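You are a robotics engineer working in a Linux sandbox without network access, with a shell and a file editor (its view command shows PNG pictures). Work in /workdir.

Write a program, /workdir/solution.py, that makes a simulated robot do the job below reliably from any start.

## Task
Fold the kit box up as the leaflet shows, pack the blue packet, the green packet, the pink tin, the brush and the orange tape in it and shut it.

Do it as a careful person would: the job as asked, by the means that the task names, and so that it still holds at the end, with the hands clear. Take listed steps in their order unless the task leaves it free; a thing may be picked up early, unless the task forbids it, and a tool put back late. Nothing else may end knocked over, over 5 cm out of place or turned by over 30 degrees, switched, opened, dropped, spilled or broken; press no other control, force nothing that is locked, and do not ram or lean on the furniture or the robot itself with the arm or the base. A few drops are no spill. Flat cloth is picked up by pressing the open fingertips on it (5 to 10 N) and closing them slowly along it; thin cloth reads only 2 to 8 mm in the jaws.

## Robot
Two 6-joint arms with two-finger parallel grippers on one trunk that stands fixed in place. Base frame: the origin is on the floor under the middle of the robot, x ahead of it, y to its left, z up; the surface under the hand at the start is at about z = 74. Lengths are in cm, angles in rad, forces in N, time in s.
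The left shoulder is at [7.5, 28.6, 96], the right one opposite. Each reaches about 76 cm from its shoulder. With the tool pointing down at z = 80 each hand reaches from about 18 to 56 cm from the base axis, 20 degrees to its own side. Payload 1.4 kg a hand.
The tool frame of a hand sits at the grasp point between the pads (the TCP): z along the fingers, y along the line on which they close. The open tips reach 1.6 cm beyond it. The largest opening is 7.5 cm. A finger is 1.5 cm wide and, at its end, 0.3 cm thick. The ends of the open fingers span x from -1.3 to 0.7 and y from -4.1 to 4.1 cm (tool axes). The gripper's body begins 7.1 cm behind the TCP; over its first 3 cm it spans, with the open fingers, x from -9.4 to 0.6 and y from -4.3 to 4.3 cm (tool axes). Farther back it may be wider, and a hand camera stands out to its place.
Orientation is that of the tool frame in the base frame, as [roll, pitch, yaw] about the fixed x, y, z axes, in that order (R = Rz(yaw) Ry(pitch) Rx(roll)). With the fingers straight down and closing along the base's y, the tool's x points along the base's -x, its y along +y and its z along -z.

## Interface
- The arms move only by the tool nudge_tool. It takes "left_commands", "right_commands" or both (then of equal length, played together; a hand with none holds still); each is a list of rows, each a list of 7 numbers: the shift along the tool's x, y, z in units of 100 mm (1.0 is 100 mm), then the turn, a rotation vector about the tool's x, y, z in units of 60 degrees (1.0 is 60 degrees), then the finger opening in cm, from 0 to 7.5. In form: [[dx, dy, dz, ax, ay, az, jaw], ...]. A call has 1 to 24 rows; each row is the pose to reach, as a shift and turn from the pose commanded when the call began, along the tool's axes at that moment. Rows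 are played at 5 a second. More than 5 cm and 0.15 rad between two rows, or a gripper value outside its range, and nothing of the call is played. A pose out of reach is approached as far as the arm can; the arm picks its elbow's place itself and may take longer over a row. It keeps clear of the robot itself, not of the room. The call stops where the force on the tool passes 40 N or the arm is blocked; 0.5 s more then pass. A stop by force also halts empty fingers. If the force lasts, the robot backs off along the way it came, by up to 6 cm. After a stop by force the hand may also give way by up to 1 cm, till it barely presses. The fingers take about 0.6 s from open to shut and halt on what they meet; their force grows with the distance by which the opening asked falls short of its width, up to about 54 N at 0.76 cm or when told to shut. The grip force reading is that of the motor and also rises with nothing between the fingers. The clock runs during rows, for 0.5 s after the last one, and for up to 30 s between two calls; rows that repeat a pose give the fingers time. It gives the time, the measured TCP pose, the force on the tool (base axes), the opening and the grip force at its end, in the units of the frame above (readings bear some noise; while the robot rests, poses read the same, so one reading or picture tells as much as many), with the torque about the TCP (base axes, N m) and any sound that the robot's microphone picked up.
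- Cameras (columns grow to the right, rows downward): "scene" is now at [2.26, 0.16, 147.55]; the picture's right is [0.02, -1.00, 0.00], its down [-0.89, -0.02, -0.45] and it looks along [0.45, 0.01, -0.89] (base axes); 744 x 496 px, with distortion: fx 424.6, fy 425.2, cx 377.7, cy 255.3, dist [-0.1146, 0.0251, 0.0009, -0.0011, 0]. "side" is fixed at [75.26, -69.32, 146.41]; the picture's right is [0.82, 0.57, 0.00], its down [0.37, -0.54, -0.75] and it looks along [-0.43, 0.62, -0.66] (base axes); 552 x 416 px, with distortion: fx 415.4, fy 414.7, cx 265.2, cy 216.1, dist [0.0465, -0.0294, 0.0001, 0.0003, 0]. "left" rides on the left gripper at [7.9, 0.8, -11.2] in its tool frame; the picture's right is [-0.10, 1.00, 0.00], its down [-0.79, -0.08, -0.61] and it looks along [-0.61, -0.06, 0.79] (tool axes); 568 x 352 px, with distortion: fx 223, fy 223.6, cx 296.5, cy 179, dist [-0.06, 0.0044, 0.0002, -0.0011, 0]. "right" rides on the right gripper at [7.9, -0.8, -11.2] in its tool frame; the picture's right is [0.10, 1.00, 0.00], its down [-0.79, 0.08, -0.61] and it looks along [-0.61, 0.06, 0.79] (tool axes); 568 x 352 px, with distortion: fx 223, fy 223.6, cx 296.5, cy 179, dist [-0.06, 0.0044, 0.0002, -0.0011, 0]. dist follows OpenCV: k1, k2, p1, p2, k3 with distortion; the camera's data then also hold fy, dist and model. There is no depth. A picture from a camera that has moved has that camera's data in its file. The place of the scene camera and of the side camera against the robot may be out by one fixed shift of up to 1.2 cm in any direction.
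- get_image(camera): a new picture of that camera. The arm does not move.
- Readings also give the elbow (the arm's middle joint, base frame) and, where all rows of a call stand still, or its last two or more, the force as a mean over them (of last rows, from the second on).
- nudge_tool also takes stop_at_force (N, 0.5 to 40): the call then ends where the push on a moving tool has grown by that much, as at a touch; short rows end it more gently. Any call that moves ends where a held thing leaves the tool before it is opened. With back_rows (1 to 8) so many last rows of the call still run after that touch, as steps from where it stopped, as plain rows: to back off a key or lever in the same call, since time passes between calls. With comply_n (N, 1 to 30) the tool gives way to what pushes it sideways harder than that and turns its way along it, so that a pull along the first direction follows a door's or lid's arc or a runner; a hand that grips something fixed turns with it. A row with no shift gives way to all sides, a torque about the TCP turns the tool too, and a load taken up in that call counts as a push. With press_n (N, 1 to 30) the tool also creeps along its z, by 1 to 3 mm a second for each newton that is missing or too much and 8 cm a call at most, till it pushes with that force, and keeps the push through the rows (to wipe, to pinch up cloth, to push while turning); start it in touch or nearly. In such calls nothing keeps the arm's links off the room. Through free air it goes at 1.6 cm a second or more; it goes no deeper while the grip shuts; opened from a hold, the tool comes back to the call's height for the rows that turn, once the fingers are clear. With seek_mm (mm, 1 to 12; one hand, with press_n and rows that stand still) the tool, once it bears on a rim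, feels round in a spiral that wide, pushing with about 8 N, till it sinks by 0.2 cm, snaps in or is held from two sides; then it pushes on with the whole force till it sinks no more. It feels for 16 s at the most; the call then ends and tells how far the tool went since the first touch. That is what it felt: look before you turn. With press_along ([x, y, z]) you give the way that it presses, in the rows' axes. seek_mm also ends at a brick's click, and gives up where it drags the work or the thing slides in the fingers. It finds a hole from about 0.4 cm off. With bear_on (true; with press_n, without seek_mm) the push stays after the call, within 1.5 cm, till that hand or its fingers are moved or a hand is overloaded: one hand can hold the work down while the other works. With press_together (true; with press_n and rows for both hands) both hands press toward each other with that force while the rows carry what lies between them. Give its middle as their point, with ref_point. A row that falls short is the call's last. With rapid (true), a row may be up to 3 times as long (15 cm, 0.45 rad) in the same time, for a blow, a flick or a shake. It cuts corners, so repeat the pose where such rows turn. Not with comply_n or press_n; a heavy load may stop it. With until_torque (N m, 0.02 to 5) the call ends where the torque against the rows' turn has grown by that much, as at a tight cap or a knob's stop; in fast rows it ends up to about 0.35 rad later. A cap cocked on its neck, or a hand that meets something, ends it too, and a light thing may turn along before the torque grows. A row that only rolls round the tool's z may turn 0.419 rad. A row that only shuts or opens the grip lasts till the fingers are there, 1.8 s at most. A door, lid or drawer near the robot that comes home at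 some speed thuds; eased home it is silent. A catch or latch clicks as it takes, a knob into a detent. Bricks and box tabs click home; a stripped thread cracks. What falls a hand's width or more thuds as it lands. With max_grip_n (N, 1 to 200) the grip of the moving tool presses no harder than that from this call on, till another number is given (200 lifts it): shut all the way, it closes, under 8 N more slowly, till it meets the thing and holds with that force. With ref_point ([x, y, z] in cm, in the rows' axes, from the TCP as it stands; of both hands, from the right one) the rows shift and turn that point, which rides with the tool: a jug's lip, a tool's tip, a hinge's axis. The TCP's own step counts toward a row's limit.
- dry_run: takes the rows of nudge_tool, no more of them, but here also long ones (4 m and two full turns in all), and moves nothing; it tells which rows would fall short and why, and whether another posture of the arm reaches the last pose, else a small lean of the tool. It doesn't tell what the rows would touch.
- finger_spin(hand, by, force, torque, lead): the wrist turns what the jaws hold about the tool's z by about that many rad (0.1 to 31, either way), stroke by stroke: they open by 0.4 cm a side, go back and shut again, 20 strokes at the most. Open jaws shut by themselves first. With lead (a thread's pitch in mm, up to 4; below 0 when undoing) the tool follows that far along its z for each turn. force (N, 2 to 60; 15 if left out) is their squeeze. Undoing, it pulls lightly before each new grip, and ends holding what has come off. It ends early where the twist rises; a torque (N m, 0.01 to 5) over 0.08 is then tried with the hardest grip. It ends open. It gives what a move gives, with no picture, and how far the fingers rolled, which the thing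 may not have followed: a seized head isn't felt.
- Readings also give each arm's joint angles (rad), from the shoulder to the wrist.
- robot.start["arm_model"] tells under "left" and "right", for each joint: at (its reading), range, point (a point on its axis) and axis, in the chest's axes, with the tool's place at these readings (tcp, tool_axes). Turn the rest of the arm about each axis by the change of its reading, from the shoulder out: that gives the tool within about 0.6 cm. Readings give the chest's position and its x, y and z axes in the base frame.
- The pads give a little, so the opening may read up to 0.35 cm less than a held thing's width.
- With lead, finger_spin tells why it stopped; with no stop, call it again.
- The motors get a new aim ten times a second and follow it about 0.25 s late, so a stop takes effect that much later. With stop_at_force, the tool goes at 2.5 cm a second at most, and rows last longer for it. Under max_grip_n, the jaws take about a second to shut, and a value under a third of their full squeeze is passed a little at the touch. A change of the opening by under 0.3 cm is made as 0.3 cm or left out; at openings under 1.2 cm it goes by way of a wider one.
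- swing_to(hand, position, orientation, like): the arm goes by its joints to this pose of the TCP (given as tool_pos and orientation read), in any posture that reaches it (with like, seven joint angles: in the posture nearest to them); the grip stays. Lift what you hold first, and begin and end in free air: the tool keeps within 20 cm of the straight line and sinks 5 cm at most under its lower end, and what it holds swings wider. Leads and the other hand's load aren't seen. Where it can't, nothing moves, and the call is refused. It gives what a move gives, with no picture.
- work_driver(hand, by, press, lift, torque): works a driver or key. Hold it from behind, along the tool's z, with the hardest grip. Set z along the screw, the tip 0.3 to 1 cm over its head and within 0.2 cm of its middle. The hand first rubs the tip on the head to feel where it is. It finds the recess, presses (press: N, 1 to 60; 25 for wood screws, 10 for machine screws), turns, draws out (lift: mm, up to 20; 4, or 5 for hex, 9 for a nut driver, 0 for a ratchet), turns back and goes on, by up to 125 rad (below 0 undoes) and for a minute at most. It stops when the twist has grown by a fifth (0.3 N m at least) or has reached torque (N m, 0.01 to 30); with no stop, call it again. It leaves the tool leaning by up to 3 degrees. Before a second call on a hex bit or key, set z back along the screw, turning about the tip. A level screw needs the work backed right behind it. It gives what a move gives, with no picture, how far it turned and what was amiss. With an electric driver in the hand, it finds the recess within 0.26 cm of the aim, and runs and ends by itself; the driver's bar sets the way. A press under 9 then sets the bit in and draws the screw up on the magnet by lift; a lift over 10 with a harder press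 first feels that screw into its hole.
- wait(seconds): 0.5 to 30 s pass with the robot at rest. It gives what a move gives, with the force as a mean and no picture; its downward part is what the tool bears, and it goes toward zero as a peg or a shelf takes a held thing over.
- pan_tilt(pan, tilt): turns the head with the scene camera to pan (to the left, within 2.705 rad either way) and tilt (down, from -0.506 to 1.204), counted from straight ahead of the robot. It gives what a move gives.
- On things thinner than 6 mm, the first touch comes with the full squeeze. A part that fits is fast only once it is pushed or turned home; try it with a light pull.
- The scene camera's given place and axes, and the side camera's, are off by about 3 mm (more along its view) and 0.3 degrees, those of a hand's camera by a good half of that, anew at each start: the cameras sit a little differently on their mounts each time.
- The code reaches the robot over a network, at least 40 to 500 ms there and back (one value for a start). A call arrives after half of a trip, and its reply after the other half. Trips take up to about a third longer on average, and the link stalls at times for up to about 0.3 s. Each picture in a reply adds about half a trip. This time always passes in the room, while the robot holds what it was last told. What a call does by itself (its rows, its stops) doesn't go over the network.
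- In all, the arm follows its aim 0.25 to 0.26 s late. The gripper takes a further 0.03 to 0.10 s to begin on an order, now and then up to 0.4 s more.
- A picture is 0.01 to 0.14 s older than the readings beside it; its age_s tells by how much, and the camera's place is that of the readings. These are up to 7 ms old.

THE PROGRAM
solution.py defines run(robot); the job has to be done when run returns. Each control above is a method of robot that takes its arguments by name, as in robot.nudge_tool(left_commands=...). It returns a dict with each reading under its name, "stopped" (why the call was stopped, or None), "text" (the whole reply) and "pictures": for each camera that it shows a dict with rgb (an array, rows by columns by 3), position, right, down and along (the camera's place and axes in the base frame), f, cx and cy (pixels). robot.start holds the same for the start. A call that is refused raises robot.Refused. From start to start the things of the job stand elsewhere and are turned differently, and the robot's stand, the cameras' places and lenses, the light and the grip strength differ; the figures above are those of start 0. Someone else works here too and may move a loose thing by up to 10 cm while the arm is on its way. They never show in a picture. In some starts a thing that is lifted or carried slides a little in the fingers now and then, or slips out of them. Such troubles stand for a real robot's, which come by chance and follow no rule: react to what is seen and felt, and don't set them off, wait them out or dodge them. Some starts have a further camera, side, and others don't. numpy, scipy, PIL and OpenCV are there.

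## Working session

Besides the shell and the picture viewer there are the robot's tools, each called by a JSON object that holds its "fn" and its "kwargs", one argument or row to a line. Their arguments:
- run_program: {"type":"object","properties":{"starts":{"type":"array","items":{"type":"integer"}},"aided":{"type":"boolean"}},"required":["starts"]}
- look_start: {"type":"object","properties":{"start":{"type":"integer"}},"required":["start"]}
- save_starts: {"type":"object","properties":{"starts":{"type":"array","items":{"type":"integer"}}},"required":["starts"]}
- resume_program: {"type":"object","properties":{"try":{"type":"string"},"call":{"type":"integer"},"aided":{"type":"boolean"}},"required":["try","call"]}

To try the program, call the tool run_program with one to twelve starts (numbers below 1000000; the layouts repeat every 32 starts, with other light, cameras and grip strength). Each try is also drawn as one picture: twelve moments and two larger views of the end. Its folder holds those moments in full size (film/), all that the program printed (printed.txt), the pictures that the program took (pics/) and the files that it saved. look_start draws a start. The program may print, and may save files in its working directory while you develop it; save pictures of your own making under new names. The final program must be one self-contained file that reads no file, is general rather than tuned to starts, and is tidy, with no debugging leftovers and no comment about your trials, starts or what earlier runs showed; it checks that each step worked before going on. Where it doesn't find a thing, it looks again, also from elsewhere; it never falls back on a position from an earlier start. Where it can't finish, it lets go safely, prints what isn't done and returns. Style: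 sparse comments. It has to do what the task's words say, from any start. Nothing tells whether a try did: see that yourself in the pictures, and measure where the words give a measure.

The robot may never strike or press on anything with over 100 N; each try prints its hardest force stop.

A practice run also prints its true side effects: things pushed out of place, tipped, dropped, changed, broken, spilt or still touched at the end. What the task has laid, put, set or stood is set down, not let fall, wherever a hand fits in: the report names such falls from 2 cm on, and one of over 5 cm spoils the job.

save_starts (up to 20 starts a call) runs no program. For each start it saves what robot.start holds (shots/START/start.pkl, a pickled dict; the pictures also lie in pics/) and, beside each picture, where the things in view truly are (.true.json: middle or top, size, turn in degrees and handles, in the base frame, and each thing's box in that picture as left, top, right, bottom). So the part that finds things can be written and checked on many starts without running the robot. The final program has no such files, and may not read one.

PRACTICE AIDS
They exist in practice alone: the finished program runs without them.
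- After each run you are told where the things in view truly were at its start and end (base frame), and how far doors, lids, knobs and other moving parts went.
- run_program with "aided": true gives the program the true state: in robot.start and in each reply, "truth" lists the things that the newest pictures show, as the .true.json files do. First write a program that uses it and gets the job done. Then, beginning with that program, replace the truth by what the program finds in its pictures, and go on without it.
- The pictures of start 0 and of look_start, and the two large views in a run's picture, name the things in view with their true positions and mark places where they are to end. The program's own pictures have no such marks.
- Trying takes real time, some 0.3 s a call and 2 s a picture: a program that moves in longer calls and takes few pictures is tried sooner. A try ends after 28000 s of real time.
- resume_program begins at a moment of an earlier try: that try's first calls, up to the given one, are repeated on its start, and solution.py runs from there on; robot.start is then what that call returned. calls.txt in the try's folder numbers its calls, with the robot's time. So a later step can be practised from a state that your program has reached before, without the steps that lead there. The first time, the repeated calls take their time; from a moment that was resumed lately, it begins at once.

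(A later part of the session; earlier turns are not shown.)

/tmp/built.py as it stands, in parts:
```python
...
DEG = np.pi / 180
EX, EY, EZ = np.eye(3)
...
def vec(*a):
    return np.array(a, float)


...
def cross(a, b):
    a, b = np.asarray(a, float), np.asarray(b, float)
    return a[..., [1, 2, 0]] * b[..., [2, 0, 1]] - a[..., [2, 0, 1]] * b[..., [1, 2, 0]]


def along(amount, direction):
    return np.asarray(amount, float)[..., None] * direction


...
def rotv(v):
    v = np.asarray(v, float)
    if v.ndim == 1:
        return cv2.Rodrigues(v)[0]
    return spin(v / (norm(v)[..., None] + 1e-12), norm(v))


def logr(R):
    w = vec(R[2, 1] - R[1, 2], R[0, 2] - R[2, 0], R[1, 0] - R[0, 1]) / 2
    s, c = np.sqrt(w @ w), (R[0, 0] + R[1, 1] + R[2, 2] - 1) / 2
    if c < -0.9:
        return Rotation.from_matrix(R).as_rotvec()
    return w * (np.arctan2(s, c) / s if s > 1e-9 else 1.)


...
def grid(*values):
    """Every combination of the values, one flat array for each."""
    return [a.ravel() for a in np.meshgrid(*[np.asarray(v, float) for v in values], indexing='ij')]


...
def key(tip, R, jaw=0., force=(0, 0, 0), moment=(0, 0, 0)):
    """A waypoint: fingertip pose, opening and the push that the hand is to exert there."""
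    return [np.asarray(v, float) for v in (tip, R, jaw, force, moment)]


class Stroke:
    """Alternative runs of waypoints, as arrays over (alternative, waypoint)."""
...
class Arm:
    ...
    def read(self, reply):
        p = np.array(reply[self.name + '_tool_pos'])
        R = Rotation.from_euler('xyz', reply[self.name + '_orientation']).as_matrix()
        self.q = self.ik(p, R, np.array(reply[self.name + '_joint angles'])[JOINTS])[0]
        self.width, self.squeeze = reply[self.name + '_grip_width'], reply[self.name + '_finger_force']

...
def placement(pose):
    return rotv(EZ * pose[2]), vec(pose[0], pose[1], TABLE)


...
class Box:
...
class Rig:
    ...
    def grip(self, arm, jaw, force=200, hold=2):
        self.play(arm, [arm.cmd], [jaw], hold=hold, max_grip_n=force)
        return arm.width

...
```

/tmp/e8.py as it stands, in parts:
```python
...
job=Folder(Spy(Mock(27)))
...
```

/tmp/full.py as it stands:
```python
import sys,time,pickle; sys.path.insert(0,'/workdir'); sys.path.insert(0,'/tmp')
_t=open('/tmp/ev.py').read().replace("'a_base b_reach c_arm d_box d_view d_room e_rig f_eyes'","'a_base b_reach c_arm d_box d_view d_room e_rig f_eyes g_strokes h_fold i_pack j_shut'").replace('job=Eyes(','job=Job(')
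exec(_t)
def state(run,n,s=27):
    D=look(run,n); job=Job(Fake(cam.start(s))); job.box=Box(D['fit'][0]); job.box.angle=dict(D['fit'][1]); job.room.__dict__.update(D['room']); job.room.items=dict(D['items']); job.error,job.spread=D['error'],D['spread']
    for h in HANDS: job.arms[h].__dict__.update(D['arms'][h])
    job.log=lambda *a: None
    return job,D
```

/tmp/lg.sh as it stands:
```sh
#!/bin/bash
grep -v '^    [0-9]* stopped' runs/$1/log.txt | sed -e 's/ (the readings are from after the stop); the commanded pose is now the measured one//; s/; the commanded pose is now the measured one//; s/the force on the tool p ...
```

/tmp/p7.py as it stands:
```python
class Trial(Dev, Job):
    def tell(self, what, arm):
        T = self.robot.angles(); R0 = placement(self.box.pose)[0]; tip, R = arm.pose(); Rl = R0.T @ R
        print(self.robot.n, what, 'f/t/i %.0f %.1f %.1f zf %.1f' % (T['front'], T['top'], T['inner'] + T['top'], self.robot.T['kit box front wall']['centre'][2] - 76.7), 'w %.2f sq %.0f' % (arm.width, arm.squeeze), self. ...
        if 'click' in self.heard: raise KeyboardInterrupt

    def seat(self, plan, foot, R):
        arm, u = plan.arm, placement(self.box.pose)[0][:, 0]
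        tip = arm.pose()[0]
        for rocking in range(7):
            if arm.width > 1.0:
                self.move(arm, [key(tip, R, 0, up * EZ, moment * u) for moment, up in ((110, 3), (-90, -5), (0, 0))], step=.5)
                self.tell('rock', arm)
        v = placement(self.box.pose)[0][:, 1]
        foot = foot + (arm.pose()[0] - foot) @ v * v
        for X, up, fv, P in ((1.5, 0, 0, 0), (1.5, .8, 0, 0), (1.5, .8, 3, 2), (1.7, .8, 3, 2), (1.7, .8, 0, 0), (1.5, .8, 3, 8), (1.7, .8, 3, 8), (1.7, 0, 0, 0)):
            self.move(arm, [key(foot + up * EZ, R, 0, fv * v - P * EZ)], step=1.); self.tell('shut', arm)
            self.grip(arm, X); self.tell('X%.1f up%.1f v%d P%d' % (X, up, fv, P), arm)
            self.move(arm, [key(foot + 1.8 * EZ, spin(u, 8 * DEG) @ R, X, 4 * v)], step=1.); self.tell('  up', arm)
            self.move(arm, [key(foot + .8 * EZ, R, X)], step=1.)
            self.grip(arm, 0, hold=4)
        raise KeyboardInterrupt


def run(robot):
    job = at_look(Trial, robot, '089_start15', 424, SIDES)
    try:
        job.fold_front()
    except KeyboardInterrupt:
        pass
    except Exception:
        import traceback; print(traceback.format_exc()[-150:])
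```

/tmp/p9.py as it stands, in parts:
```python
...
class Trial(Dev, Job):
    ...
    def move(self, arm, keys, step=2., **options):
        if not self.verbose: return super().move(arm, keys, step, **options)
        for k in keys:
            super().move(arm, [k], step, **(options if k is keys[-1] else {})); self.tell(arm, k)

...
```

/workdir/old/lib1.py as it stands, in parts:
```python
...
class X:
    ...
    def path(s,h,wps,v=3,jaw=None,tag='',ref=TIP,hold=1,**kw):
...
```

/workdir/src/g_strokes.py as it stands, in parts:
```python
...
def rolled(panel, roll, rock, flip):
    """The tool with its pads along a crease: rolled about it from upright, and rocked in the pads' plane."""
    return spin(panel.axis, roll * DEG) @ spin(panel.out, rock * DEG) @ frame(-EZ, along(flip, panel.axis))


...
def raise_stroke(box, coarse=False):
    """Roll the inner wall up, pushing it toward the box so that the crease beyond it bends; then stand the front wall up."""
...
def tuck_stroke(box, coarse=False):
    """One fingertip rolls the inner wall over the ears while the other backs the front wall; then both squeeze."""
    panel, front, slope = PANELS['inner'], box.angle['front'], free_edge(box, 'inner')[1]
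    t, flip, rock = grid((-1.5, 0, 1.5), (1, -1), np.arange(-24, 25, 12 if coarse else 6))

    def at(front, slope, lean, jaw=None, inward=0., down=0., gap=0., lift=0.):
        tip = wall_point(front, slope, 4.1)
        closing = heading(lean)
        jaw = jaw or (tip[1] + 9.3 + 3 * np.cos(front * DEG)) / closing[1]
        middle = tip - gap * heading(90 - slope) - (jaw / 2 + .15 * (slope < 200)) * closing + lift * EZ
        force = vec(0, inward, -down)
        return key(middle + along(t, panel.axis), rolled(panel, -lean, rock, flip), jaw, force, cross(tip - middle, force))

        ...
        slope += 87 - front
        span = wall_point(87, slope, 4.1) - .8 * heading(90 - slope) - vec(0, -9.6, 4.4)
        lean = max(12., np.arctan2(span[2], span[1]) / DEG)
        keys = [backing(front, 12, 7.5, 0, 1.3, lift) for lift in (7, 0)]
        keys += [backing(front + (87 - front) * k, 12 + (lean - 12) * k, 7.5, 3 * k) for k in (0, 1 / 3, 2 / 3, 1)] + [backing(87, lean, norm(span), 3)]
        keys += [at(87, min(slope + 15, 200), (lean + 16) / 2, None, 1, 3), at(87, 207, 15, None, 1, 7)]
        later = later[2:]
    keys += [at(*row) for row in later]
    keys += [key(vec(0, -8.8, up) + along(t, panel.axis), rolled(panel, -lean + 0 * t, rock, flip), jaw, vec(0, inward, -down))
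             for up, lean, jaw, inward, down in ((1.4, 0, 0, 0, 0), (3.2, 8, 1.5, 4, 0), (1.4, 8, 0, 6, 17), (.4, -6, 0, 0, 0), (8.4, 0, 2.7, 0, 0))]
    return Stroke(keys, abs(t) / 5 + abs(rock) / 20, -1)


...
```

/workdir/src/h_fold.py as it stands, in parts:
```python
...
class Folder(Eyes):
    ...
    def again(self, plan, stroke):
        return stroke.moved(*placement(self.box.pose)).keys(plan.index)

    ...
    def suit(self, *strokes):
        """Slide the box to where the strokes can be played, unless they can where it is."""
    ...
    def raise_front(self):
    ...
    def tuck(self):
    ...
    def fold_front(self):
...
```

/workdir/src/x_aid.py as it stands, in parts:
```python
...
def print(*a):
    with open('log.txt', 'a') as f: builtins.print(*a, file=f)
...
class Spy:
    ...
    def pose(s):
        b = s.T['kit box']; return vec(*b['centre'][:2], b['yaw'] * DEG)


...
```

{"fn": "resume_program", "kwargs": {
  "try": "089_start15",
  "call": 424,
  "aided": true
}}

```text
start 15: the program ran to its end; ended at 1714 s after 483 calls; force stops 0; side effects: none; picture: runs/106_start15/film.png
truly, at the start (base frame, cm): kit box middle [42.2, -1.2, 74.1], turned -21.0 degrees; blue packet middle [33.6, -26.2, 74.9], turned 51.0 degrees; kit box inside top [42.3, -1.1, 74.3], turned -21.0 degrees; green packet middle [45.7, -33.4, 74.9], turned 141.0 degrees; pink tin middle [54.9, -23.4, 74.8], turned -99.0 degrees; brush middle [40.7, 37.8, 74.9], turned -4.0 degrees; orange tape middle [50.8, 57.0, 74.9], turned 40.0 degrees; kit box left front ear middle [26.1, -7.5, 74.1], turned to -0.0 degrees (shut 90.0, open 0.0); kit box wall top middle [36.9, -14.8, 74.1], turned to -0.0 degrees (shut 90.0, open 0.0); kit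 box front wall middle [37.9, -12.2, 74.1], turned to -0.0 degrees (shut 90.0, open 0.0); kit box inner wall middle [35.8, -17.5, 74.1], turned to -0.0 degrees (shut 90.0, open 0.0); kit box left side middle [30.4, 3.4, 74.1], turned to 0.0 degrees (shut 90.0, open 0.0); kit box left back ear middle [34.7, 14.3, 74.1], turned to 0.0 degrees (shut 90.0, open 0.0); kit box right front ear middle [49.7, -16.8, 74.1], turned to -0.0 degrees (shut 90.0, open 0.0); kit box left lid wing middle [39.9, 24.7, 74.1], turned to 0.0 degrees (shut 90.0, open 0.0); kit box right side middle [54.1, -5.9, 74.1], turned to 0.0 degrees (shut 90.0, open 0.0)
truly, at the end (base frame, cm): kit box middle [44.9, -3.3, 74.1], turned 4.0 degrees; blue packet middle [33.6, -26.2, 74.9], turned 51.0 degrees; kit box inside top [44.8, -3.1, 74.3], turned 4.0 degrees; green packet middle [45.7, -33.4, 74.9], turned 141.0 degrees; pink tin middle [54.9, -23.4, 74.8], turned -99.0 degrees; brush middle [30.2, 43.0, 74.9], turned 24.0 degrees; orange tape middle [50.8, 57.0, 74.9], turned 40.0 degrees; kit box lid flap middle [42.6, 30.3, 74.2], turned to 0.0 degrees (shut 90.0, open 0.0); kit box left lid wing middle [31.6, 19.2, 74.2], turned to 0.1 degrees (shut 90.0, open 0.0); kit box lid middle [43.3, 19.6, 74.2], turned to -0.0 degrees (shut 90.0, open 0.0); kit box left front ear middle [38.1, -12.7, 76.9], turned to 88.2 degrees (shut 90.0, open 0.0); kit box wall top middle [45.7, -15.6, 78.5], turned to 41.9 degrees (shut 90.0, open 0.0); kit box inner wall middle [45.5, -13.2, 79.8], turned to 64.3 degrees (shut 90.0, open 0.0); kit box front wall middle [45.6, -14.0, 76.2], turned to 51.4 degrees (shut 90.0, open 0.0); kit box left back ear middle [36.8, 5.3, 76.9], turned to 84.3 degrees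 (shut 90.0, open 0.0)
truly, parts that move: kit box left front ear turns from 90 (shut) to 0 (open) degrees: -0 at the start, -0 to 100.2 on the way, 88.2 at the end; kit box wall top turns from 90 (shut) to 0 (open) degrees: -0 at the start, -0 to 100.3 on the way, 41.9 at the end; kit box front wall turns from 90 (shut) to 0 (open) degrees: -0 at the start, -0 to 90.8 on the way, 51.4 at the end; kit box inner wall turns from 90 (shut) to 0 (open) degrees: -0 at the start, -0 to 111.6 on the way, 64.3 at the end; kit box left side turns from 90 (shut) to 0 (open) degrees: 0 at the start, 0 to 90 on the way, 86.5 at the end; kit box left back ear turns from 90 (shut) to 0 (open) degrees: 0 at the start, 0 to 88.5 on the way, 84.3 at the end; kit box right front ear turns from 90 (shut) to 0 (open) degrees: -0 at the start, -0 to 95.3 on the way, 84.1 at the end; kit box left lid wing turns from 90 (shut) to 0 (open) degrees: 0 at the start, 0 to 0.3 on the way, 0.1 at the end
```

```bash
cd /workdir; /tmp/lg.sh 106_start15 | head -40
```

```text
444 877s raise r m0.3 | [46 3 -3.] [0.6 0.6 0.4] fro 44/44 top 46/44 inn 55/54 s+ 85~86 fe+ 85/84 be+ 82~82 s- 88~87 fe- 88/88 be- 88~88
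452 tuck 0.0 [-0.1 -8 2.3] 2.07 45.4 f89 t96.2 s160.0
453 rock f/t/i 89 85.5 164.7 zf 0.5 w 1.79 sq 45 [-0.1 -8.1 2.5] F [0 -0.1 -1.4]
454 rock f/t/i 90 70.2 180.1 zf 0.4 w 0.87 sq 50 [-0.1 -8.4 2.5] F [0.1 0.7 -1.7]
455 shut f/t/i 90 71.1 180.1 zf 0.0 w 0.84 sq 46 [-0.1 -8.5 2.1] F [0.5 0.4 -3 ]
456 X1.5 up0.0 v0 P0 f/t/i 90 69.7 178.4 zf 0.0 w 1.46 sq 0 [-0.1 -8.5 1.1] F [0 -0 1.3]
457 up f/t/i 90 69.5 178.3 zf 1.4 w 1.60 sq 7 [-0.8 -8.1 2.2] F [0.6 2.6 4.8]
rolling the front wall over: the right arm stopped in row 5 (right hand): the held thing left the tool
469 926s review None | [46 3 -3.] [0.5 0.6 0.3] fro 89/90 top 10/70 inn 27/178 s+ 87/88 fe+ 85/90
487 tuck -0.65 [-1.9 -8.8 0.6] 0.87 50.1 f90 t72.1 s180.2
488 shut f/t/i 90 72.4 180.3 zf 0.0 w 0.87 sq 50 [-2 -8.5 0.5] F [0.7 -0.9 3.7]
489 X1.5 up0.0 v0 P0 f/t/i 89 68.8 173.5 zf 0.0 w 1.48 sq 1 [-1.8 -8.4 0.9] F [0.5 -0.6 1.5]
490 up f/t/i 89 66.7 171.2 zf 0.0 w 1.51 sq 3 [-2 -8.2 1.7] F [0.5 2.3 3.8]
rolling the front wall over: the right arm stopped in row 5 (right hand): the held thing left the tool
502 984s review None | [46 3 -3.] [0.5 0.6 0.2] fro 49/51 top 53/42 inn 108/106 s+ 86/86 fe+ 86/84
516 tuck -0.8 [-0.4 -8.9 0.6] 0.87 50.0 f90 t69.3 s180.1
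517 shut f/t/i 90 69.9 180.1 zf 0.1 w 0.84 sq 49 [-0.4 -8.7 0.6] F [0.3 -0.7 3.4]
518 X1.5 up0.0 v0 P0 f/t/i 90 68.6 173.6 zf 0.0 w 1.48 sq 1 [-0.4 -8.5 0.8] F [0.3 -0.8 2.3]
519 up f/t/i 89 67.6 172.4 zf 0.5 w 1.54 sq 4 [-0.6 -8.2 1.6] F [0.3 1.9 4.9]
rolling the front wall over: the right arm stopped in row 5 (right hand): the held thing left the tool
531 1034s review None | [46 3 -3.] [0.6 0.7 -0.1] 
541 1051s slide l m6.3 [45.7 3.3 -0.1] [45.7 0.3 0.1] | [45 0 4.] [0.6 0.6 0.4] s- 94/87
556 tuck -0.59 [-0.4 -8.7 0.5] 0.87 49.8 f90 t71.0 s180.1
557 shut f/t/i 90 71.1 180.2 zf 0.3 w 0.87 sq 50 [-0.4 -8.7 0.8] F [0.4 -0.3 2.2]
558 X1.5 up0.0 v0 P0 f/t/i 90 69.4 178.4 zf 0.0 w 1.46 sq 0 [-0.3 -8.8 1 ] F [0.3 0 0.8]
559 up f/t/i 89 68.6 172.6 zf 0.8 w 1.57 sq 4 [-0.4 -8.2 1.8] F [0.4 2.6 3.4]
rolling the front wall over: the right arm stopped in row 5 (right hand): the held thing left the tool
571 1108s review None | [45 -0 5.] [0.6 0.6 0.6] fe+ 90/84 s- 87/86
585 tuck -0.74 [-0.2 -8.9 0.6] 0.87 49.8 f90 t68.5 s180.1
586 shut f/t/i 90 69.0 180.1 zf 0.0 w 0.87 sq 50 [-0.2 -8.7 0.6] F [1.5 -1 2.5]
587 X1.5 up0.0 v0 P0 f/t/i 90 68.7 173.9 zf 0.0 w 1.48 sq 1 [0 -8.7 0.8] F [2 -0.7 -0.9]
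588 up f/t/i 89 67.3 172.0 zf 0.5 w 1.54 sq 4 [-0.1 -8.2 1.7] F [0.3 1.8 4.6]
rolling the front wall over: the right arm stopped in row 5 (right hand): the held thing left the tool
600 1159s review None | [45 0 5.] [0.6 0.6 0.7] top 58/42 be- 85/85
614 tuck -0.77 [-1.6 -8.9 0.6] 0.84 49.9 f90 t69.2 s180.1
615 shut f/t/i 90 69.5 180.1 zf 0.0 w 0.84 sq 50 [-1.6 -8.7 0.6] F [0.4 -0.4 3 ]
616 X1.5 up0.0 v0 P0 f/t/i 89 69.2 173.3 zf 0.0 w 1.57 sq 1 [-1.6 -8.5 0.7] F [0.4 -0.7 2.3]
617 up f/t/i 89 68.5 172.7 zf 0.6 w 1.57 sq 4 [-1.7 -8.2 1.6] F [0.7 2.1 5.7]
620 shut f/t/i 90 69.2 180.1 zf 0.0 w 0.84 sq 50 [-1.6 -8.8 1.5] F [0.4 -0.1 1.9]
621 X1.5 up0.8 v0 P0 f/t/i 89 69.4 172.9 zf 0.0 w 1.48 sq 1 [-1.7 -8.6 1.5] F [0.6 -0.4 2.6]
```

```bash
cd /workdir; python3 - <<'EOF'
import sys; sys.path.append('/tmp'); from sub import *
sub(G, "    t, flip, rock = grid((-1.5, 0, 1.5), (1, -1), np.arange(-24, 25, 12 if coarse else 6))\n", "    flip, rock = grid((1, -1), (0, 7, 14))\n    t, rock = 3 * flip, rock * flip * SIGN\n")
sub(G, """    keys += [key(vec(0, -8.8, up) + along(t, panel.axis), rolled(panel, -lean + 0 * t, rock, flip), jaw, vec(0, inward, -down))
             for up, lean, jaw, inward, down in ((1.4, 0, 0, 0, 0), (3.2, 8, 1.5, 4, 0), (1.4, 8, 0, 6, 17), (.4, -6, 0, 0, 0), (8.4, 0, 2.7, 0, 0))]
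    return Stroke(keys, abs(t) / 5 + abs(rock) / 20, -1)
""", """    foot, upright, heeled = vec(0, -8.8, 1.4) + along(t, panel.axis), *(rolled(panel, 0 * t, r, flip) for r in (rock, 25 * flip * SIGN))
    keys += [key(foot, upright), key(foot, heeled), key(foot + 7 * EZ, upright, 2.7)]
    return Stroke(keys, abs(rock) / 20, -1)
""")
s=open('/tmp/p7.py').read()
a=s.index("        v = placement(self.box.pose)[0][:, 1]\n"); b=s.index("        raise KeyboardInterrupt\n\n\ndef run")
s=s[:a]+'''        v = placement(self.box.pose)[0][:, 1]
        tip = arm.pose()[0]; tip[2] = min(tip[2], foot[2])
        Q = self.again(plan, tuck_stroke(self.box))[13][1]
        off = Q @ vec(-8.5, 0, -8.7)
        for k, P, m in ((.5, 8, .3), (1, 12, .6), (1, 18, .8), (1, 26, .9)):
            self.move(arm, [key(tip, R @ rotv(k * logr(R.T @ Q)), 0, -P * EZ, m * cross(off, -P * EZ))], step=1., hold=2)
            self.tell('P%d rock %.0f' % (P, np.arcsin(arm.pose()[1][2, 0]) / DEG), arm)
        self.grip(arm, 1.6); self.tell('open rock %.0f' % (np.arcsin(arm.pose()[1][2, 0]) / DEG), arm)
        self.grip(arm, 0, 10, hold=5); self.tell('light', arm)
'''+s[b:]
s=s.replace("job.fold_front()","job.suit(tuck_stroke(job.box), raise_stroke(job.box, True)); job.raise_front(); job.tuck()")
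open('/tmp/p7.py','w').write(s)
EOF
cat > /tmp/t14.py <<'EOF'
exec(open('/tmp/full.py').read())
for SIGN in (1,-1):
    b=Box(vec(0,0,0)); s=tuck_stroke(b); print(SIGN, s.tip[[0,3],13].round(1).tolist(), s.R[[0,3],13][:,:,0].round(2).tolist())
EOF
python3 /tmp/t14.py
```

```text
Traceback (most recent call last):
  File "/tmp/t14.py", line 3, in <module>
    b=Box(vec(0,0,0)); s=tuck_stroke(b); print(SIGN, s.tip[[0,3],13].round(1).tolist(), s.R[[0,3],13][:,:,0].round(2).tolist())
                         ~~~~~~~~~~~^^^
  File "/tmp/built.py", line 1389, in tuck_stroke
    t, rock = 3 * flip, rock * flip * SIGN
                                      ^^^^
NameError: name 'SIGN' is not defined
```

```bash
cd /workdir; ls; wc -l src/*; cat mk.sh; cat src/g_strokes.py
```

```text
an10.py
an9.py
box.py
cam.py
ck
data.py
fit0.py
mk.sh
mock.py
mont.py
old
pics
runs
shots
solution.py
src
start0
v
    90 src/a_base.py
   134 src/b_reach.py
   126 src/c_arm.py
    94 src/d_box.py
   167 src/d_room.py
   174 src/d_view.py
   215 src/e_rig.py
   204 src/f_eyes.py
   325 src/g_strokes.py
   379 src/h_fold.py
   161 src/i_pack.py
   104 src/j_shut.py
   110 src/x_aid.py
    39 src/x_eyes.py
    19 src/x_main.py
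  2341 total
#!/bin/bash
cd /workdir/src; cat a_base.py b_reach.py c_arm.py d_box.py d_view.py d_room.py e_rig.py f_eyes.py g_strokes.py h_fold.py i_pack.py j_shut.py x_aid.py ${1:-x_main.py} > ../solution.py; cd ..; python3 -c "import solution"

# ---------------------------------------------------------------- strokes, in the box frame

CREASE = 35.                                             # N cm that a long crease resists with
SPAN = {'side': 7., 'wing': 3.5, 'flap': 5., 'inne': 2.4}


def free_edge(box, name):
    """The middle of a panel's free edge, and the panel's slope against the table in degrees."""
    panel, (R, t) = PANELS[name], panel_frames(box.angle)[name]
    out = R @ panel.out
    return R @ (panel.crease + panel.length * panel.out) + t, wrap(np.arctan2(out[2], out @ panel.out) / DEG - 130, 360) + 130


def heading(slope):
    return along(np.cos(slope * DEG), EY) + along(np.sin(slope * DEG), EZ)


def rolled(panel, roll, rock, flip):
    """The tool with its pads along a crease: rolled about it from upright, and rocked in the pads' plane."""
    return spin(panel.axis, roll * DEG) @ spin(panel.out, rock * DEG) @ frame(-EZ, along(flip, panel.axis))


def stations(name, coarse):
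    span = SPAN[name[:4]]
    return np.linspace(-span, span, 3 if coarse else 5), (1, -1), np.arange(-36, 37, 12 if coarse else 6)


def pinch_stroke(box, name, coarse=False):
    """One fingertip presses down and slides into the crease, so the other clamps the edge and takes it up as the hand rolls."""
    panel, (edge, slope) = PANELS[name], free_edge(box, name)
    t, flip, rock, top = grid(*stations(name, coarse), [32] if coarse else (26, 32, 37, 42))
    span = (panel.length + .7 * (name == 'inner')) * np.cos(slope * DEG)
    crease = vec(*edge[:2], CARD) - span * panel.out + along(t, panel.axis)

    def at(roll, jaw, behind, press=0., moment=0., pull=0., lift=0.):
        R, press, wide = rolled(panel, roll, rock, flip), along(press + 0 * t, EZ), max(jaw, span + .3)
        corner = turned(R, along(.65 * np.clip(-8 * R[:, 2, 0], -1, 1), EX) + along(flip * (wide / 2 + .1), EY))
        return key(crease - behind * panel.out - corner + lift * EZ, R, jaw, -press - along(pull, panel.out), moment * panel.axis - cross(corner, press + along(np.minimum(pull, 0), panel.out)))

    jaw, snug = min(7.5, span + (1.8 if name == 'inner' else 1.5)), span + .45
    keys = [at(-3, jaw, jaw - span - .7, lift=lift) for lift in (6, 1, 0)]
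    keys += [at(-3, jaw, jaw - span - .7, 12, -1.3 * jaw), at(-3, snug, .3, 12, -1.3 * span), at(-3, snug, .3, 28, -3 * span, 3)]
    ask, half = span - (1.3 if slope < 7 or name == 'inner' else 2.2), 7 + top / 2
    for roll, press, moment, pull in ((2, 28, 10, 4), (7, 28, 25, 3), (14, 27, 40, 0),
                                      (half, 30 - .2 * half, 40, -.18 * half), (top, 30 - .2 * top, 45, -.18 * top)):
        keys.append(at(roll, ask, .3, press, moment, pull))
    return Stroke(keys, abs(t) / 100 + abs(rock) / 25 + (42 - top) / 14, top=top)


def capture_keys(box, name, t, flip, rock, lean):
    """Waypoints that bring a raised panel between the pads; and how deep it then lies."""
    panel, (edge, slope) = PANELS[name], free_edge(box, name)
    R, tilt = rolled(panel, -lean, rock, flip), spin(panel.axis, -lean * DEG)
    corner = .65 * abs(np.sin(rock * DEG))
    hover = .45 * (edge[2] > 1.7)
    depth = np.minimum(3., (edge[2] - hover - .3 * np.sin(lean * DEG)) / np.cos(lean * DEG) - corner)
    skew_angle = np.clip(90 - lean - slope, -20, 65)
    jaw = np.minimum(7.5, (depth + corner) * np.tan(abs(skew_angle) * DEG) + 2.4)
    outer = edge + along(t, panel.axis) - along(depth, tilt @ EZ)
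    touch = -3. * EZ * (not hover)

    def at(opening, gap, force=0 * EZ, lift=0.):
        return key(outer + gap * panel.out - along(opening / 2, tilt @ panel.out) + along(lift, tilt @ EZ), R, opening, force)

    keys = [at(jaw, 1.1, lift=lift) for lift in (depth + 2.5, .3 * (not hover))]
    return keys + [at(jaw, 1.1, touch), at(jaw, -.2, touch), at(jaw - 1.8, -.2, touch)], depth, skew_angle


def capture_cost(depth, skew_angle, rock):
    return np.exp((skew_angle - 46) / 6) + np.exp((1.1 - depth) * 2.5) + abs(rock) / 60


def roll_stroke(box, name, coarse=False):
    """Take a panel by its faces and roll it far over, so that it springs back to about upright."""
    panel, slope = PANELS[name], free_edge(box, name)[1]
    leans = np.minimum(coarse[:1] if coarse else (0, 8, 16, 24, 32, 40), max(0., 88 - slope))
    t, flip, rock, lean, top = grid(*stations(name, coarse), leans, (28,) if name == 'flap' else coarse[1:] if coarse else (30, 40, 48, 55, 61))
    keys, depth, skew_angle = capture_keys(box, name, t, flip, rock, lean)

    def at(roll, lift, load=1., jaw=0., back=0.):
        out = spin(panel.axis, roll * DEG) @ EZ
        offset = along(panel.length - depth + back, out) + lift * EZ
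        force = -3 * load * EZ
        return key(panel.crease + along(t, panel.axis) + offset, rolled(panel, roll, rock, flip), jaw, force,
                   load * CREASE * panel.axis - cross(offset, force))

    keys += [at(-lean, .6, .8), at(top / 3 - lean / 2, .6), at(top * .7, .4), at(top, 0), at(top / 2, .2, .5),
             at(0 * top, .2, 0), at(0 * top, .2, 0, 3.), at(0 * top, 0, 0, 3., depth + 1.5)]
    risk = capture_cost(depth, skew_angle, rock)
    return Stroke(keys, risk + (top.max() - top) / 4, risk=risk, top=top + 90)


def flatten_stroke(box, name, coarse=False):
    """The back of the shut fingers bears on an upright panel's edge and lays it flat onto its parent."""
    panel, start = PANELS[name], box.angle[name]
    t, flip, rock = grid(*stations(name, coarse))

    def at(angle, down, inward, gap=0., lift=0.):
        Q = rotv(panel.axis * angle * DEG)
        if angle < 110:
            tip = Q @ (panel.length * panel.out - CARD / 2 * EZ) + .6 * panel.out - .9 * EZ
        else:
            tip = Q @ ((panel.length - .9) * panel.out - CARD / 2 * EZ) + .3 * panel.out
        tip = panel.crease + tip + along(t, panel.axis) + along(lift + .5 * abs(np.sin(rock * DEG)), EZ) + gap * panel.out
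        return key(tip, rolled(panel, 0, rock, flip), 0., -down * EZ - inward * panel.out)

    most = 20 if 'side' in name else 13
    keys = [at(start, 0, 0, 1, 5), at(start, 0, 0, 1), at(start, 0, 0), at(95, .3, 1.2), at(115, 1.2, 2.5), at(135, 4, 3.5),
            at(147, .65 * most, 4), at(160, most, 3), at(175, most, 2), at(150, 5, 1.5), at(115, 1, 1), at(88, 0, 0), at(88, 0, 0, .5, 5)]
    return Stroke(keys[::2] if coarse else keys, cost=abs(t) / 100 + abs(rock) / 30)


def folding_strokes(box, name):
    """Coarse versions of what it takes to stand a panel up."""
    def at(angle):
        later = Box(box.pose)
        later.angle = {**box.angle, name: max(angle, box.angle[name])}
        return later
    first = [pinch_stroke(box, name, True), roll_stroke(at(24), name, (20, 30))] if box.angle[name] < 45 else []
    return first + [roll_stroke(at(50), name, (16, 36))]


def ear_stroke(box, name, coarse=False):
    """Take an ear of an upright side from above and turn it in."""
    panel, start = PANELS[name], box.angle[name]
    outward = np.sign(panel.crease[0]) * EX
    reach, flip, rock, end = grid((3.9, 4.5), (1, -1), (-14, -7, 0, 7, 14), [162 if start > -10 else 100] if coarse else (65, 100, 130, 150, 162, 170))

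    def at(angle, side=88., jaw=0., lift=0.):
        R, t = panel_frames({**box.angle, panel.parent: side})[panel.parent]
        Q = R @ spin(panel.axis, (angle + 0 * reach) * DEG)
        tip = R @ panel.crease + t + turned(Q, along(reach, panel.out)) + (lift + .5) * EZ
        return key(tip, Q @ spin(EZ, rock * DEG) @ frame(-outward, along(flip, panel.out)), jaw)

    side = (box.angle[panel.parent] + 88) / 2
    keys = [at(start, side, 4., 5.), at(start, side, 4.)] + [at(start + (end - start) * k / 4) for k in range(5)]
    rest = np.maximum(sprung(end), start)
    keys += [at((end + rest) / 2), at(rest, 94), at(rest, 92, 2.5), at(rest, 92, 2.5, 5.)]
    return Stroke(keys, abs(rock) / 30 + (170 - end) / 8 + 4.5 - reach, panel.out[1], top=end)


def hold_stroke(box, press, near):
    """Press the shut fingers on a panel that lies flat."""
    frames = panel_frames(box.angle)
    spots = [(u, v, CARD) for name, vs in (('front', [-12]), ('base', [-5, 0, 3, 5.5]), ('back', [11.7]), ('lid', [17, 22]))
             for v in vs for u in (-5, 0, 5) if frames[name][0][2, 2] > .995]
    spots, R = np.array(spots), leanings(30, 15, 12)
    i, j = (a.astype(int) for a in grid(range(len(spots)), range(len(R))))
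    tip, R = spots[i], R[j]
    keys = [key(tip + 7 * EZ, R), key(tip + EZ, R), key(tip, R, 0, -press * EZ)]
    return Stroke(keys, cost=norm(tip - near) / 10 + 4 * (1 + R[:, 2, 2]) + (abs(tip[:, 1]) > 9) * press / 8)


def wall_point(front, slope, reach):
    """A point on the inner wall's outer face, given the front wall's and the inner wall's slopes."""
    hinge = PANELS['front'].crease + 5.05 * heading(180 - front) + .7 * heading(180 - (front + slope) / 2)
    return hinge + reach * heading(180 - slope) - CARD / 2 * heading(90 - slope)


def raise_stroke(box, coarse=False):
    """Roll the inner wall up, pushing it toward the box so that the crease beyond it bends; then stand the front wall up."""
    panel, lying = PANELS['front'], box.angle['front']
    leans = np.minimum((38,) if coarse else (30, 38, 45), 95 - free_edge(box, 'inner')[1])
    t, flip, rock, lean = grid(*stations('inner', coarse), leans)
    keys, depth, skew_angle = capture_keys(box, 'inner', t, flip, rock, lean)

    def at(front, slope, force=0 * EZ, moment=0., jaw=0., reach=5.62 - depth):
        offset = along(reach, heading(180 - slope))
        tip = panel.crease + 5.05 * heading(180 - front) + offset + along(t, panel.axis)
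        return key(tip, rolled(panel, slope - 90 + 0 * t, rock, flip), jaw, force, moment * CREASE * panel.axis - cross(offset, force))

    push = vec(0, 8.5, -2.5)
    keys += [at(lying, 90 - lean), at(0, 90 - lean, push, .5)] + [at(0, slope, push, .8) for slope in (90 - lean / 2, 90, 107, 124)]
    keys += [at(30, 124, EY, .8), at(62, 126, 3.5 * EY, .4), at(92, 134, vec(0, 7, -2))]
    keys += [at(55, 105), at(55, 105, jaw=3.), at(55, 105, jaw=3., reach=7.5)]
    risk = capture_cost(depth, skew_angle, rock)
    return Stroke(keys, risk, -1, risk=risk)


def tuck_stroke(box, coarse=False):
    """One fingertip rolls the inner wall over the ears while the other backs the front wall; then both squeeze."""
    panel, front, slope = PANELS['inner'], box.angle['front'], free_edge(box, 'inner')[1]
    flip, rock = grid((1, -1), (0, 7, 14))
    t, rock = 3 * flip, rock * flip * SIGN

    def at(front, slope, lean, jaw=None, inward=0., down=0., gap=0., lift=0.):
        tip = wall_point(front, slope, 4.1)
        closing = heading(lean)
        jaw = jaw or (tip[1] + 9.3 + 3 * np.cos(front * DEG)) / closing[1]
        middle = tip - gap * heading(90 - slope) - (jaw / 2 + .15 * (slope < 200)) * closing + lift * EZ
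        force = vec(0, inward, -down)
        return key(middle + along(t, panel.axis), rolled(panel, -lean, rock, flip), jaw, force, cross(tip - middle, force))

    def backing(front, lean, jaw, inward=0., gap=0., lift=0.):
        outer = PANELS['front'].crease + 5.05 * heading(180 - front) + .9 * heading(lean - 90) - (.5 + gap) * EY
        return key(outer + jaw / 2 * heading(lean) + lift * EZ + along(t, panel.axis), rolled(panel, -lean, rock, flip), jaw, inward * EY)

    later = [(71, 158, 31, None, 3, 2), (87, 175, 23, None, 5, 4), (88, 215, 12, None, 3, 8), (89, 235, 7, None, 2, 7), (90, 252, 3, None, 1, 4)]
    if slope - front < 82:
        keys = [at(front, slope, 30, 6.2, gap=gap, lift=lift) for gap, lift in ((2, 5), (2, 0), (0, 0))]
        keys += [at(front + (66 - front) * k, slope + (155 - slope) * k, 31, 6.2, 1.8 * k ** .5, 3 * k ** 3) for k in (.25, .5, .75, 1)]
    else:
        slope += 87 - front
        span = wall_point(87, slope, 4.1) - .8 * heading(90 - slope) - vec(0, -9.6, 4.4)
        lean = max(12., np.arctan2(span[2], span[1]) / DEG)
        keys = [backing(front, 12, 7.5, 0, 1.3, lift) for lift in (7, 0)]
        keys += [backing(front + (87 - front) * k, 12 + (lean - 12) * k, 7.5, 3 * k) for k in (0, 1 / 3, 2 / 3, 1)] + [backing(87, lean, norm(span), 3)]
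        keys += [at(87, min(slope + 15, 200), (lean + 16) / 2, None, 1, 3), at(87, 207, 15, None, 1, 7)]
        later = later[2:]
    keys += [at(*row) for row in later]
    foot, upright, heeled = vec(0, -8.8, 1.4) + along(t, panel.axis), *(rolled(panel, 0 * t, r, flip) for r in (rock, 25 * flip * SIGN))
    keys += [key(foot, upright), key(foot, heeled), key(foot + 7 * EZ, upright, 2.7)]
    return Stroke(keys, abs(rock) / 20, -1)


def handle_keys(box, name, coarse=False):
    """Alternatives for taking an upright wall from above."""
    panel = PANELS[name]
    t, flip, rock = grid(np.linspace(-5, 5, 3), (1, -1), np.arange(-30, 31, 15))
    slope = 90. if name == 'front' else (box.angle[name] + 88) / 2
    out = spin(panel.axis, slope * DEG) @ panel.out
    return panel.crease + along(t, panel.axis) + 2.8 * out - (name == 'front') * .35 * panel.out, rolled(panel, slope - 90, rock, flip), rock


def lid_point(back, slope, reach, inward=0., across=0.):
    """A point so far along the lid from its hinge and so far from its middle plane."""
    return (PANELS['back'].crease + 5.05 * heading(back) + along(reach, heading(slope)) + along(inward, heading(slope + 90))
            + along(across, EX))


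def lid_end(box):
    return lid_point(box.angle['back'], box.angle['back'] + box.angle['lid'], 17.35)


def scoop(lean, turn=0.):
    """The tool leans back from the lid, with the fingers' straight edge toward it."""
    return spin(EX, -lean * DEG) @ spin(EZ, turn * DEG) @ frame(-EZ, -EY)


def lift_stroke(box):
    """Take a wing lightly, so that it can turn between the pads, and lift the lid with it."""
    side, reach, first, last, top = grid((1, -1), (7.5, 9.5), (-15, 0), (0, 10, 20, 30), (66, 76, 86))
    back, slope = box.angle['back'], box.angle['back'] + box.angle['lid']
    tilt = side * (np.where(side > 0, box.angle['wing+'], box.angle['wing-']) - 90)

    def at(share, load=0., jaw=0., away=0.):
        angle = slope + (top - slope) * share
        R = spin(EX, (first + (last - first) * share) * DEG) @ frame(-EZ, EY)
        tip = lid_point(back + .9 * (angle - slope), angle, reach, 2.2, 9.7 * side - 2.2 * np.sin(tilt * DEG))
        return key(tip - away * R[:, :, 2], R, jaw, load * (lid_point(0, angle, .8, 1) - lid_point(0, angle, 0)))

    keys = [at(0, 0, 3., 5), at(0, 0, 3.), at(0)] + [at(k, 2 + 1.5 * k) for k in (.2, .4, .6, .8, 1)]
    keys += [at(.7, 1), at(.4), at(.4, 0, 3.), at(.4, 0, 3., 6)]
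    return Stroke(keys, (86 - top) / 8 + np.exp((top - last - 62) / 4) + abs(first) / 30, 1, top=top)


def push_stroke(box):
    """The shut fingers reach under the lid's end and push it over, till it is two thirds shut."""
    t, first_lean, last_turn, last_lean = grid((-5, 0, 5), (25, 32, 40), (-80, -55, -30, 0, 30, 55, 80), (15, 25, 35))
    first = vec(box.angle['back'], box.angle['lid'])
    upright = vec(118, 0) + max(29, first[1]) * vec(-1, 1)
    depth = np.clip((lid_end(box)[2] - 1.8) / np.cos(first_lean * DEG), 1.5, 3.5)

    def at(back, lid, push=0., down=0., gap=0., lift=0.):
        slope = back + lid
        share = np.clip((slope - 45) / 100, 0, 1)
        lean = first_lean + (last_lean - first_lean) * share
        deep = depth + (5.5 - depth) * min(1., 1.5 * share) + max(0., slope - 118) / 10
        R = scoop(lean, last_turn * share)
        under = lid_point(back, slope, 17.35, -.15, t) + along(deep, R[:, :, 2])
        corner = np.where((slope < 90 - lean)[:, None], under, lid_point(back, slope, 17.35 - deep, -.15, t))
        tip = corner - along(.65 * np.clip(4 * R[:, :, 0] @ heading(slope + 90), -1, 1), R[:, :, 0])
        inward = -heading(slope) * np.clip((115 - slope) / 30, 0, 3) * (push > 0)
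        return key(tip + gap * EY + lift * EZ, R, 0., push * heading(slope + 90) + inward - down * EZ)

    keys = [at(*first, gap=5, lift=6), at(*first, gap=5), at(*first, .1)]
    keys += [at(*(first + (upright - first) * k), 1.5 + k) for k in (.2, .4, .6, .8, 1)] + [at(*upright, 2.4)]
    keys += [at(89, 46, 2.5, .5), at(89, 58, 2.5, 1), at(89, 58, gap=5, lift=4)]
    return Stroke(keys, abs(t) / 20 + abs(last_turn) / 120 + (40 - first_lean) / 15 + (35 - last_lean) / 60, 1)


def clasp_stroke(box):
    """In step with the push: hold the front wall, then lean out of the flap's way, still backing the wall, and leave."""
    t, flip, rock = grid((-5, 0, 5), (1, -1), np.arange(-20, 21, 10))
    R = rolled(PANELS['front'], 0 * t, rock, flip)
    tip = vec(0, -8.8, 2.8) + along(t, EX)
    keys = [key(tip + 6 * EZ, R, 3.), key(tip, R, 3.), key(tip, R)] + [key(tip, R, 0, -12 * EZ, -50 * EX)] * 5
    lean = spin(EX, 30 * DEG)
    tip, R = vec(0, -9.1, 3.3) + along(t, EX) + 1.05 * lean @ EY, lean @ R
    keys += [key(tip, R, 2.1)] * 2 + [key(tip + 4 * lean @ EZ - EY, R, 2.1), key(tip + 5 * EZ - 7 * EY, R, 2.1)]
    return Stroke(keys, abs(t) / 15 + abs(rock) / 20, -1)


def cap_stroke(start, flap):
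    """The open fingers straddle the lid's end: one bends the flap in behind the front wall, the other presses the lid home."""
    t, flip, rock, jaw = grid((-5, 0, 5), (1, -1), np.arange(-24, 25, 8), (4.4, 5.))
    rest, reach, taken = min(flap, 90.), 3.15, max(64., start + 2)

    def astride(touch, end, lean, force, lift):
        middle = touch + along(end * jaw / 2, heading(lean)) + along(.65 * abs(np.sin(rock * DEG)) + lift, EZ)
        return key(middle + along(t, EX), rolled(PANELS['front'], -lean, rock, flip), jaw, force, cross(touch - middle, force))

    def bending(lid, flap, down=2., lift=0.):
        slope, normal = 88 + lid, heading(178 + lid + flap)
        lean = np.arcsin(reach * np.sin(flap * DEG) / jaw) / DEG + slope - 180
        touch = lid_point(88, slope, 17.35) + reach * heading(slope + flap) - CARD / 2 * normal
        return astride(touch, 1, lean, (flap - rest) * .45 / reach * normal - down * EZ, lift)

    def pressing(lid, lean, down, lift=0.):
        return astride(lid_point(88, 88 + lid, 14, -CARD / 2), -1, lean + 0 * t, -down * EZ, lift)

    keys = [bending(start, rest, 0, 5), bending(start, rest, 0, 2), bending(taken, rest)]
    keys += [bending(taken + (70 - taken) * k, rest + (108 - rest) * k, 1.) for k in (1 / 3, 2 / 3, 1)] + [bending(76, 106), bending(81, 101)]
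    keys += [pressing(86, 12, 6), pressing(92, -5, 16), pressing(92, -5, 0), pressing(92, -5, 0, 7)]
    return Stroke(keys, abs(t) / 15 + abs(rock) / 20, -1)


def prop_stroke():
    """The shut fingers stand on the table against the back wall."""
    t, flip, rock, lean = grid((-4, 0, 4), (1, -1), np.arange(-24, 25, 8), (12, 19))
    R = rolled(PANELS['front'], lean, rock, flip)
    tip = along(t, EX) + 9.7 * EY + along(.65 * abs(np.sin(rock * DEG)), EZ)
    keys = [key(tip + vec(0, 4, 9), R), key(tip + vec(0, 2.5, 1), R), key(tip + .7 * EZ, R), key(tip, R, 0, -18 * EZ)]
    return Stroke(keys + [key(tip, R), key(tip + vec(0, 3, 8), R)], abs(t) / 15 + abs(rock) / 20, 1)
```

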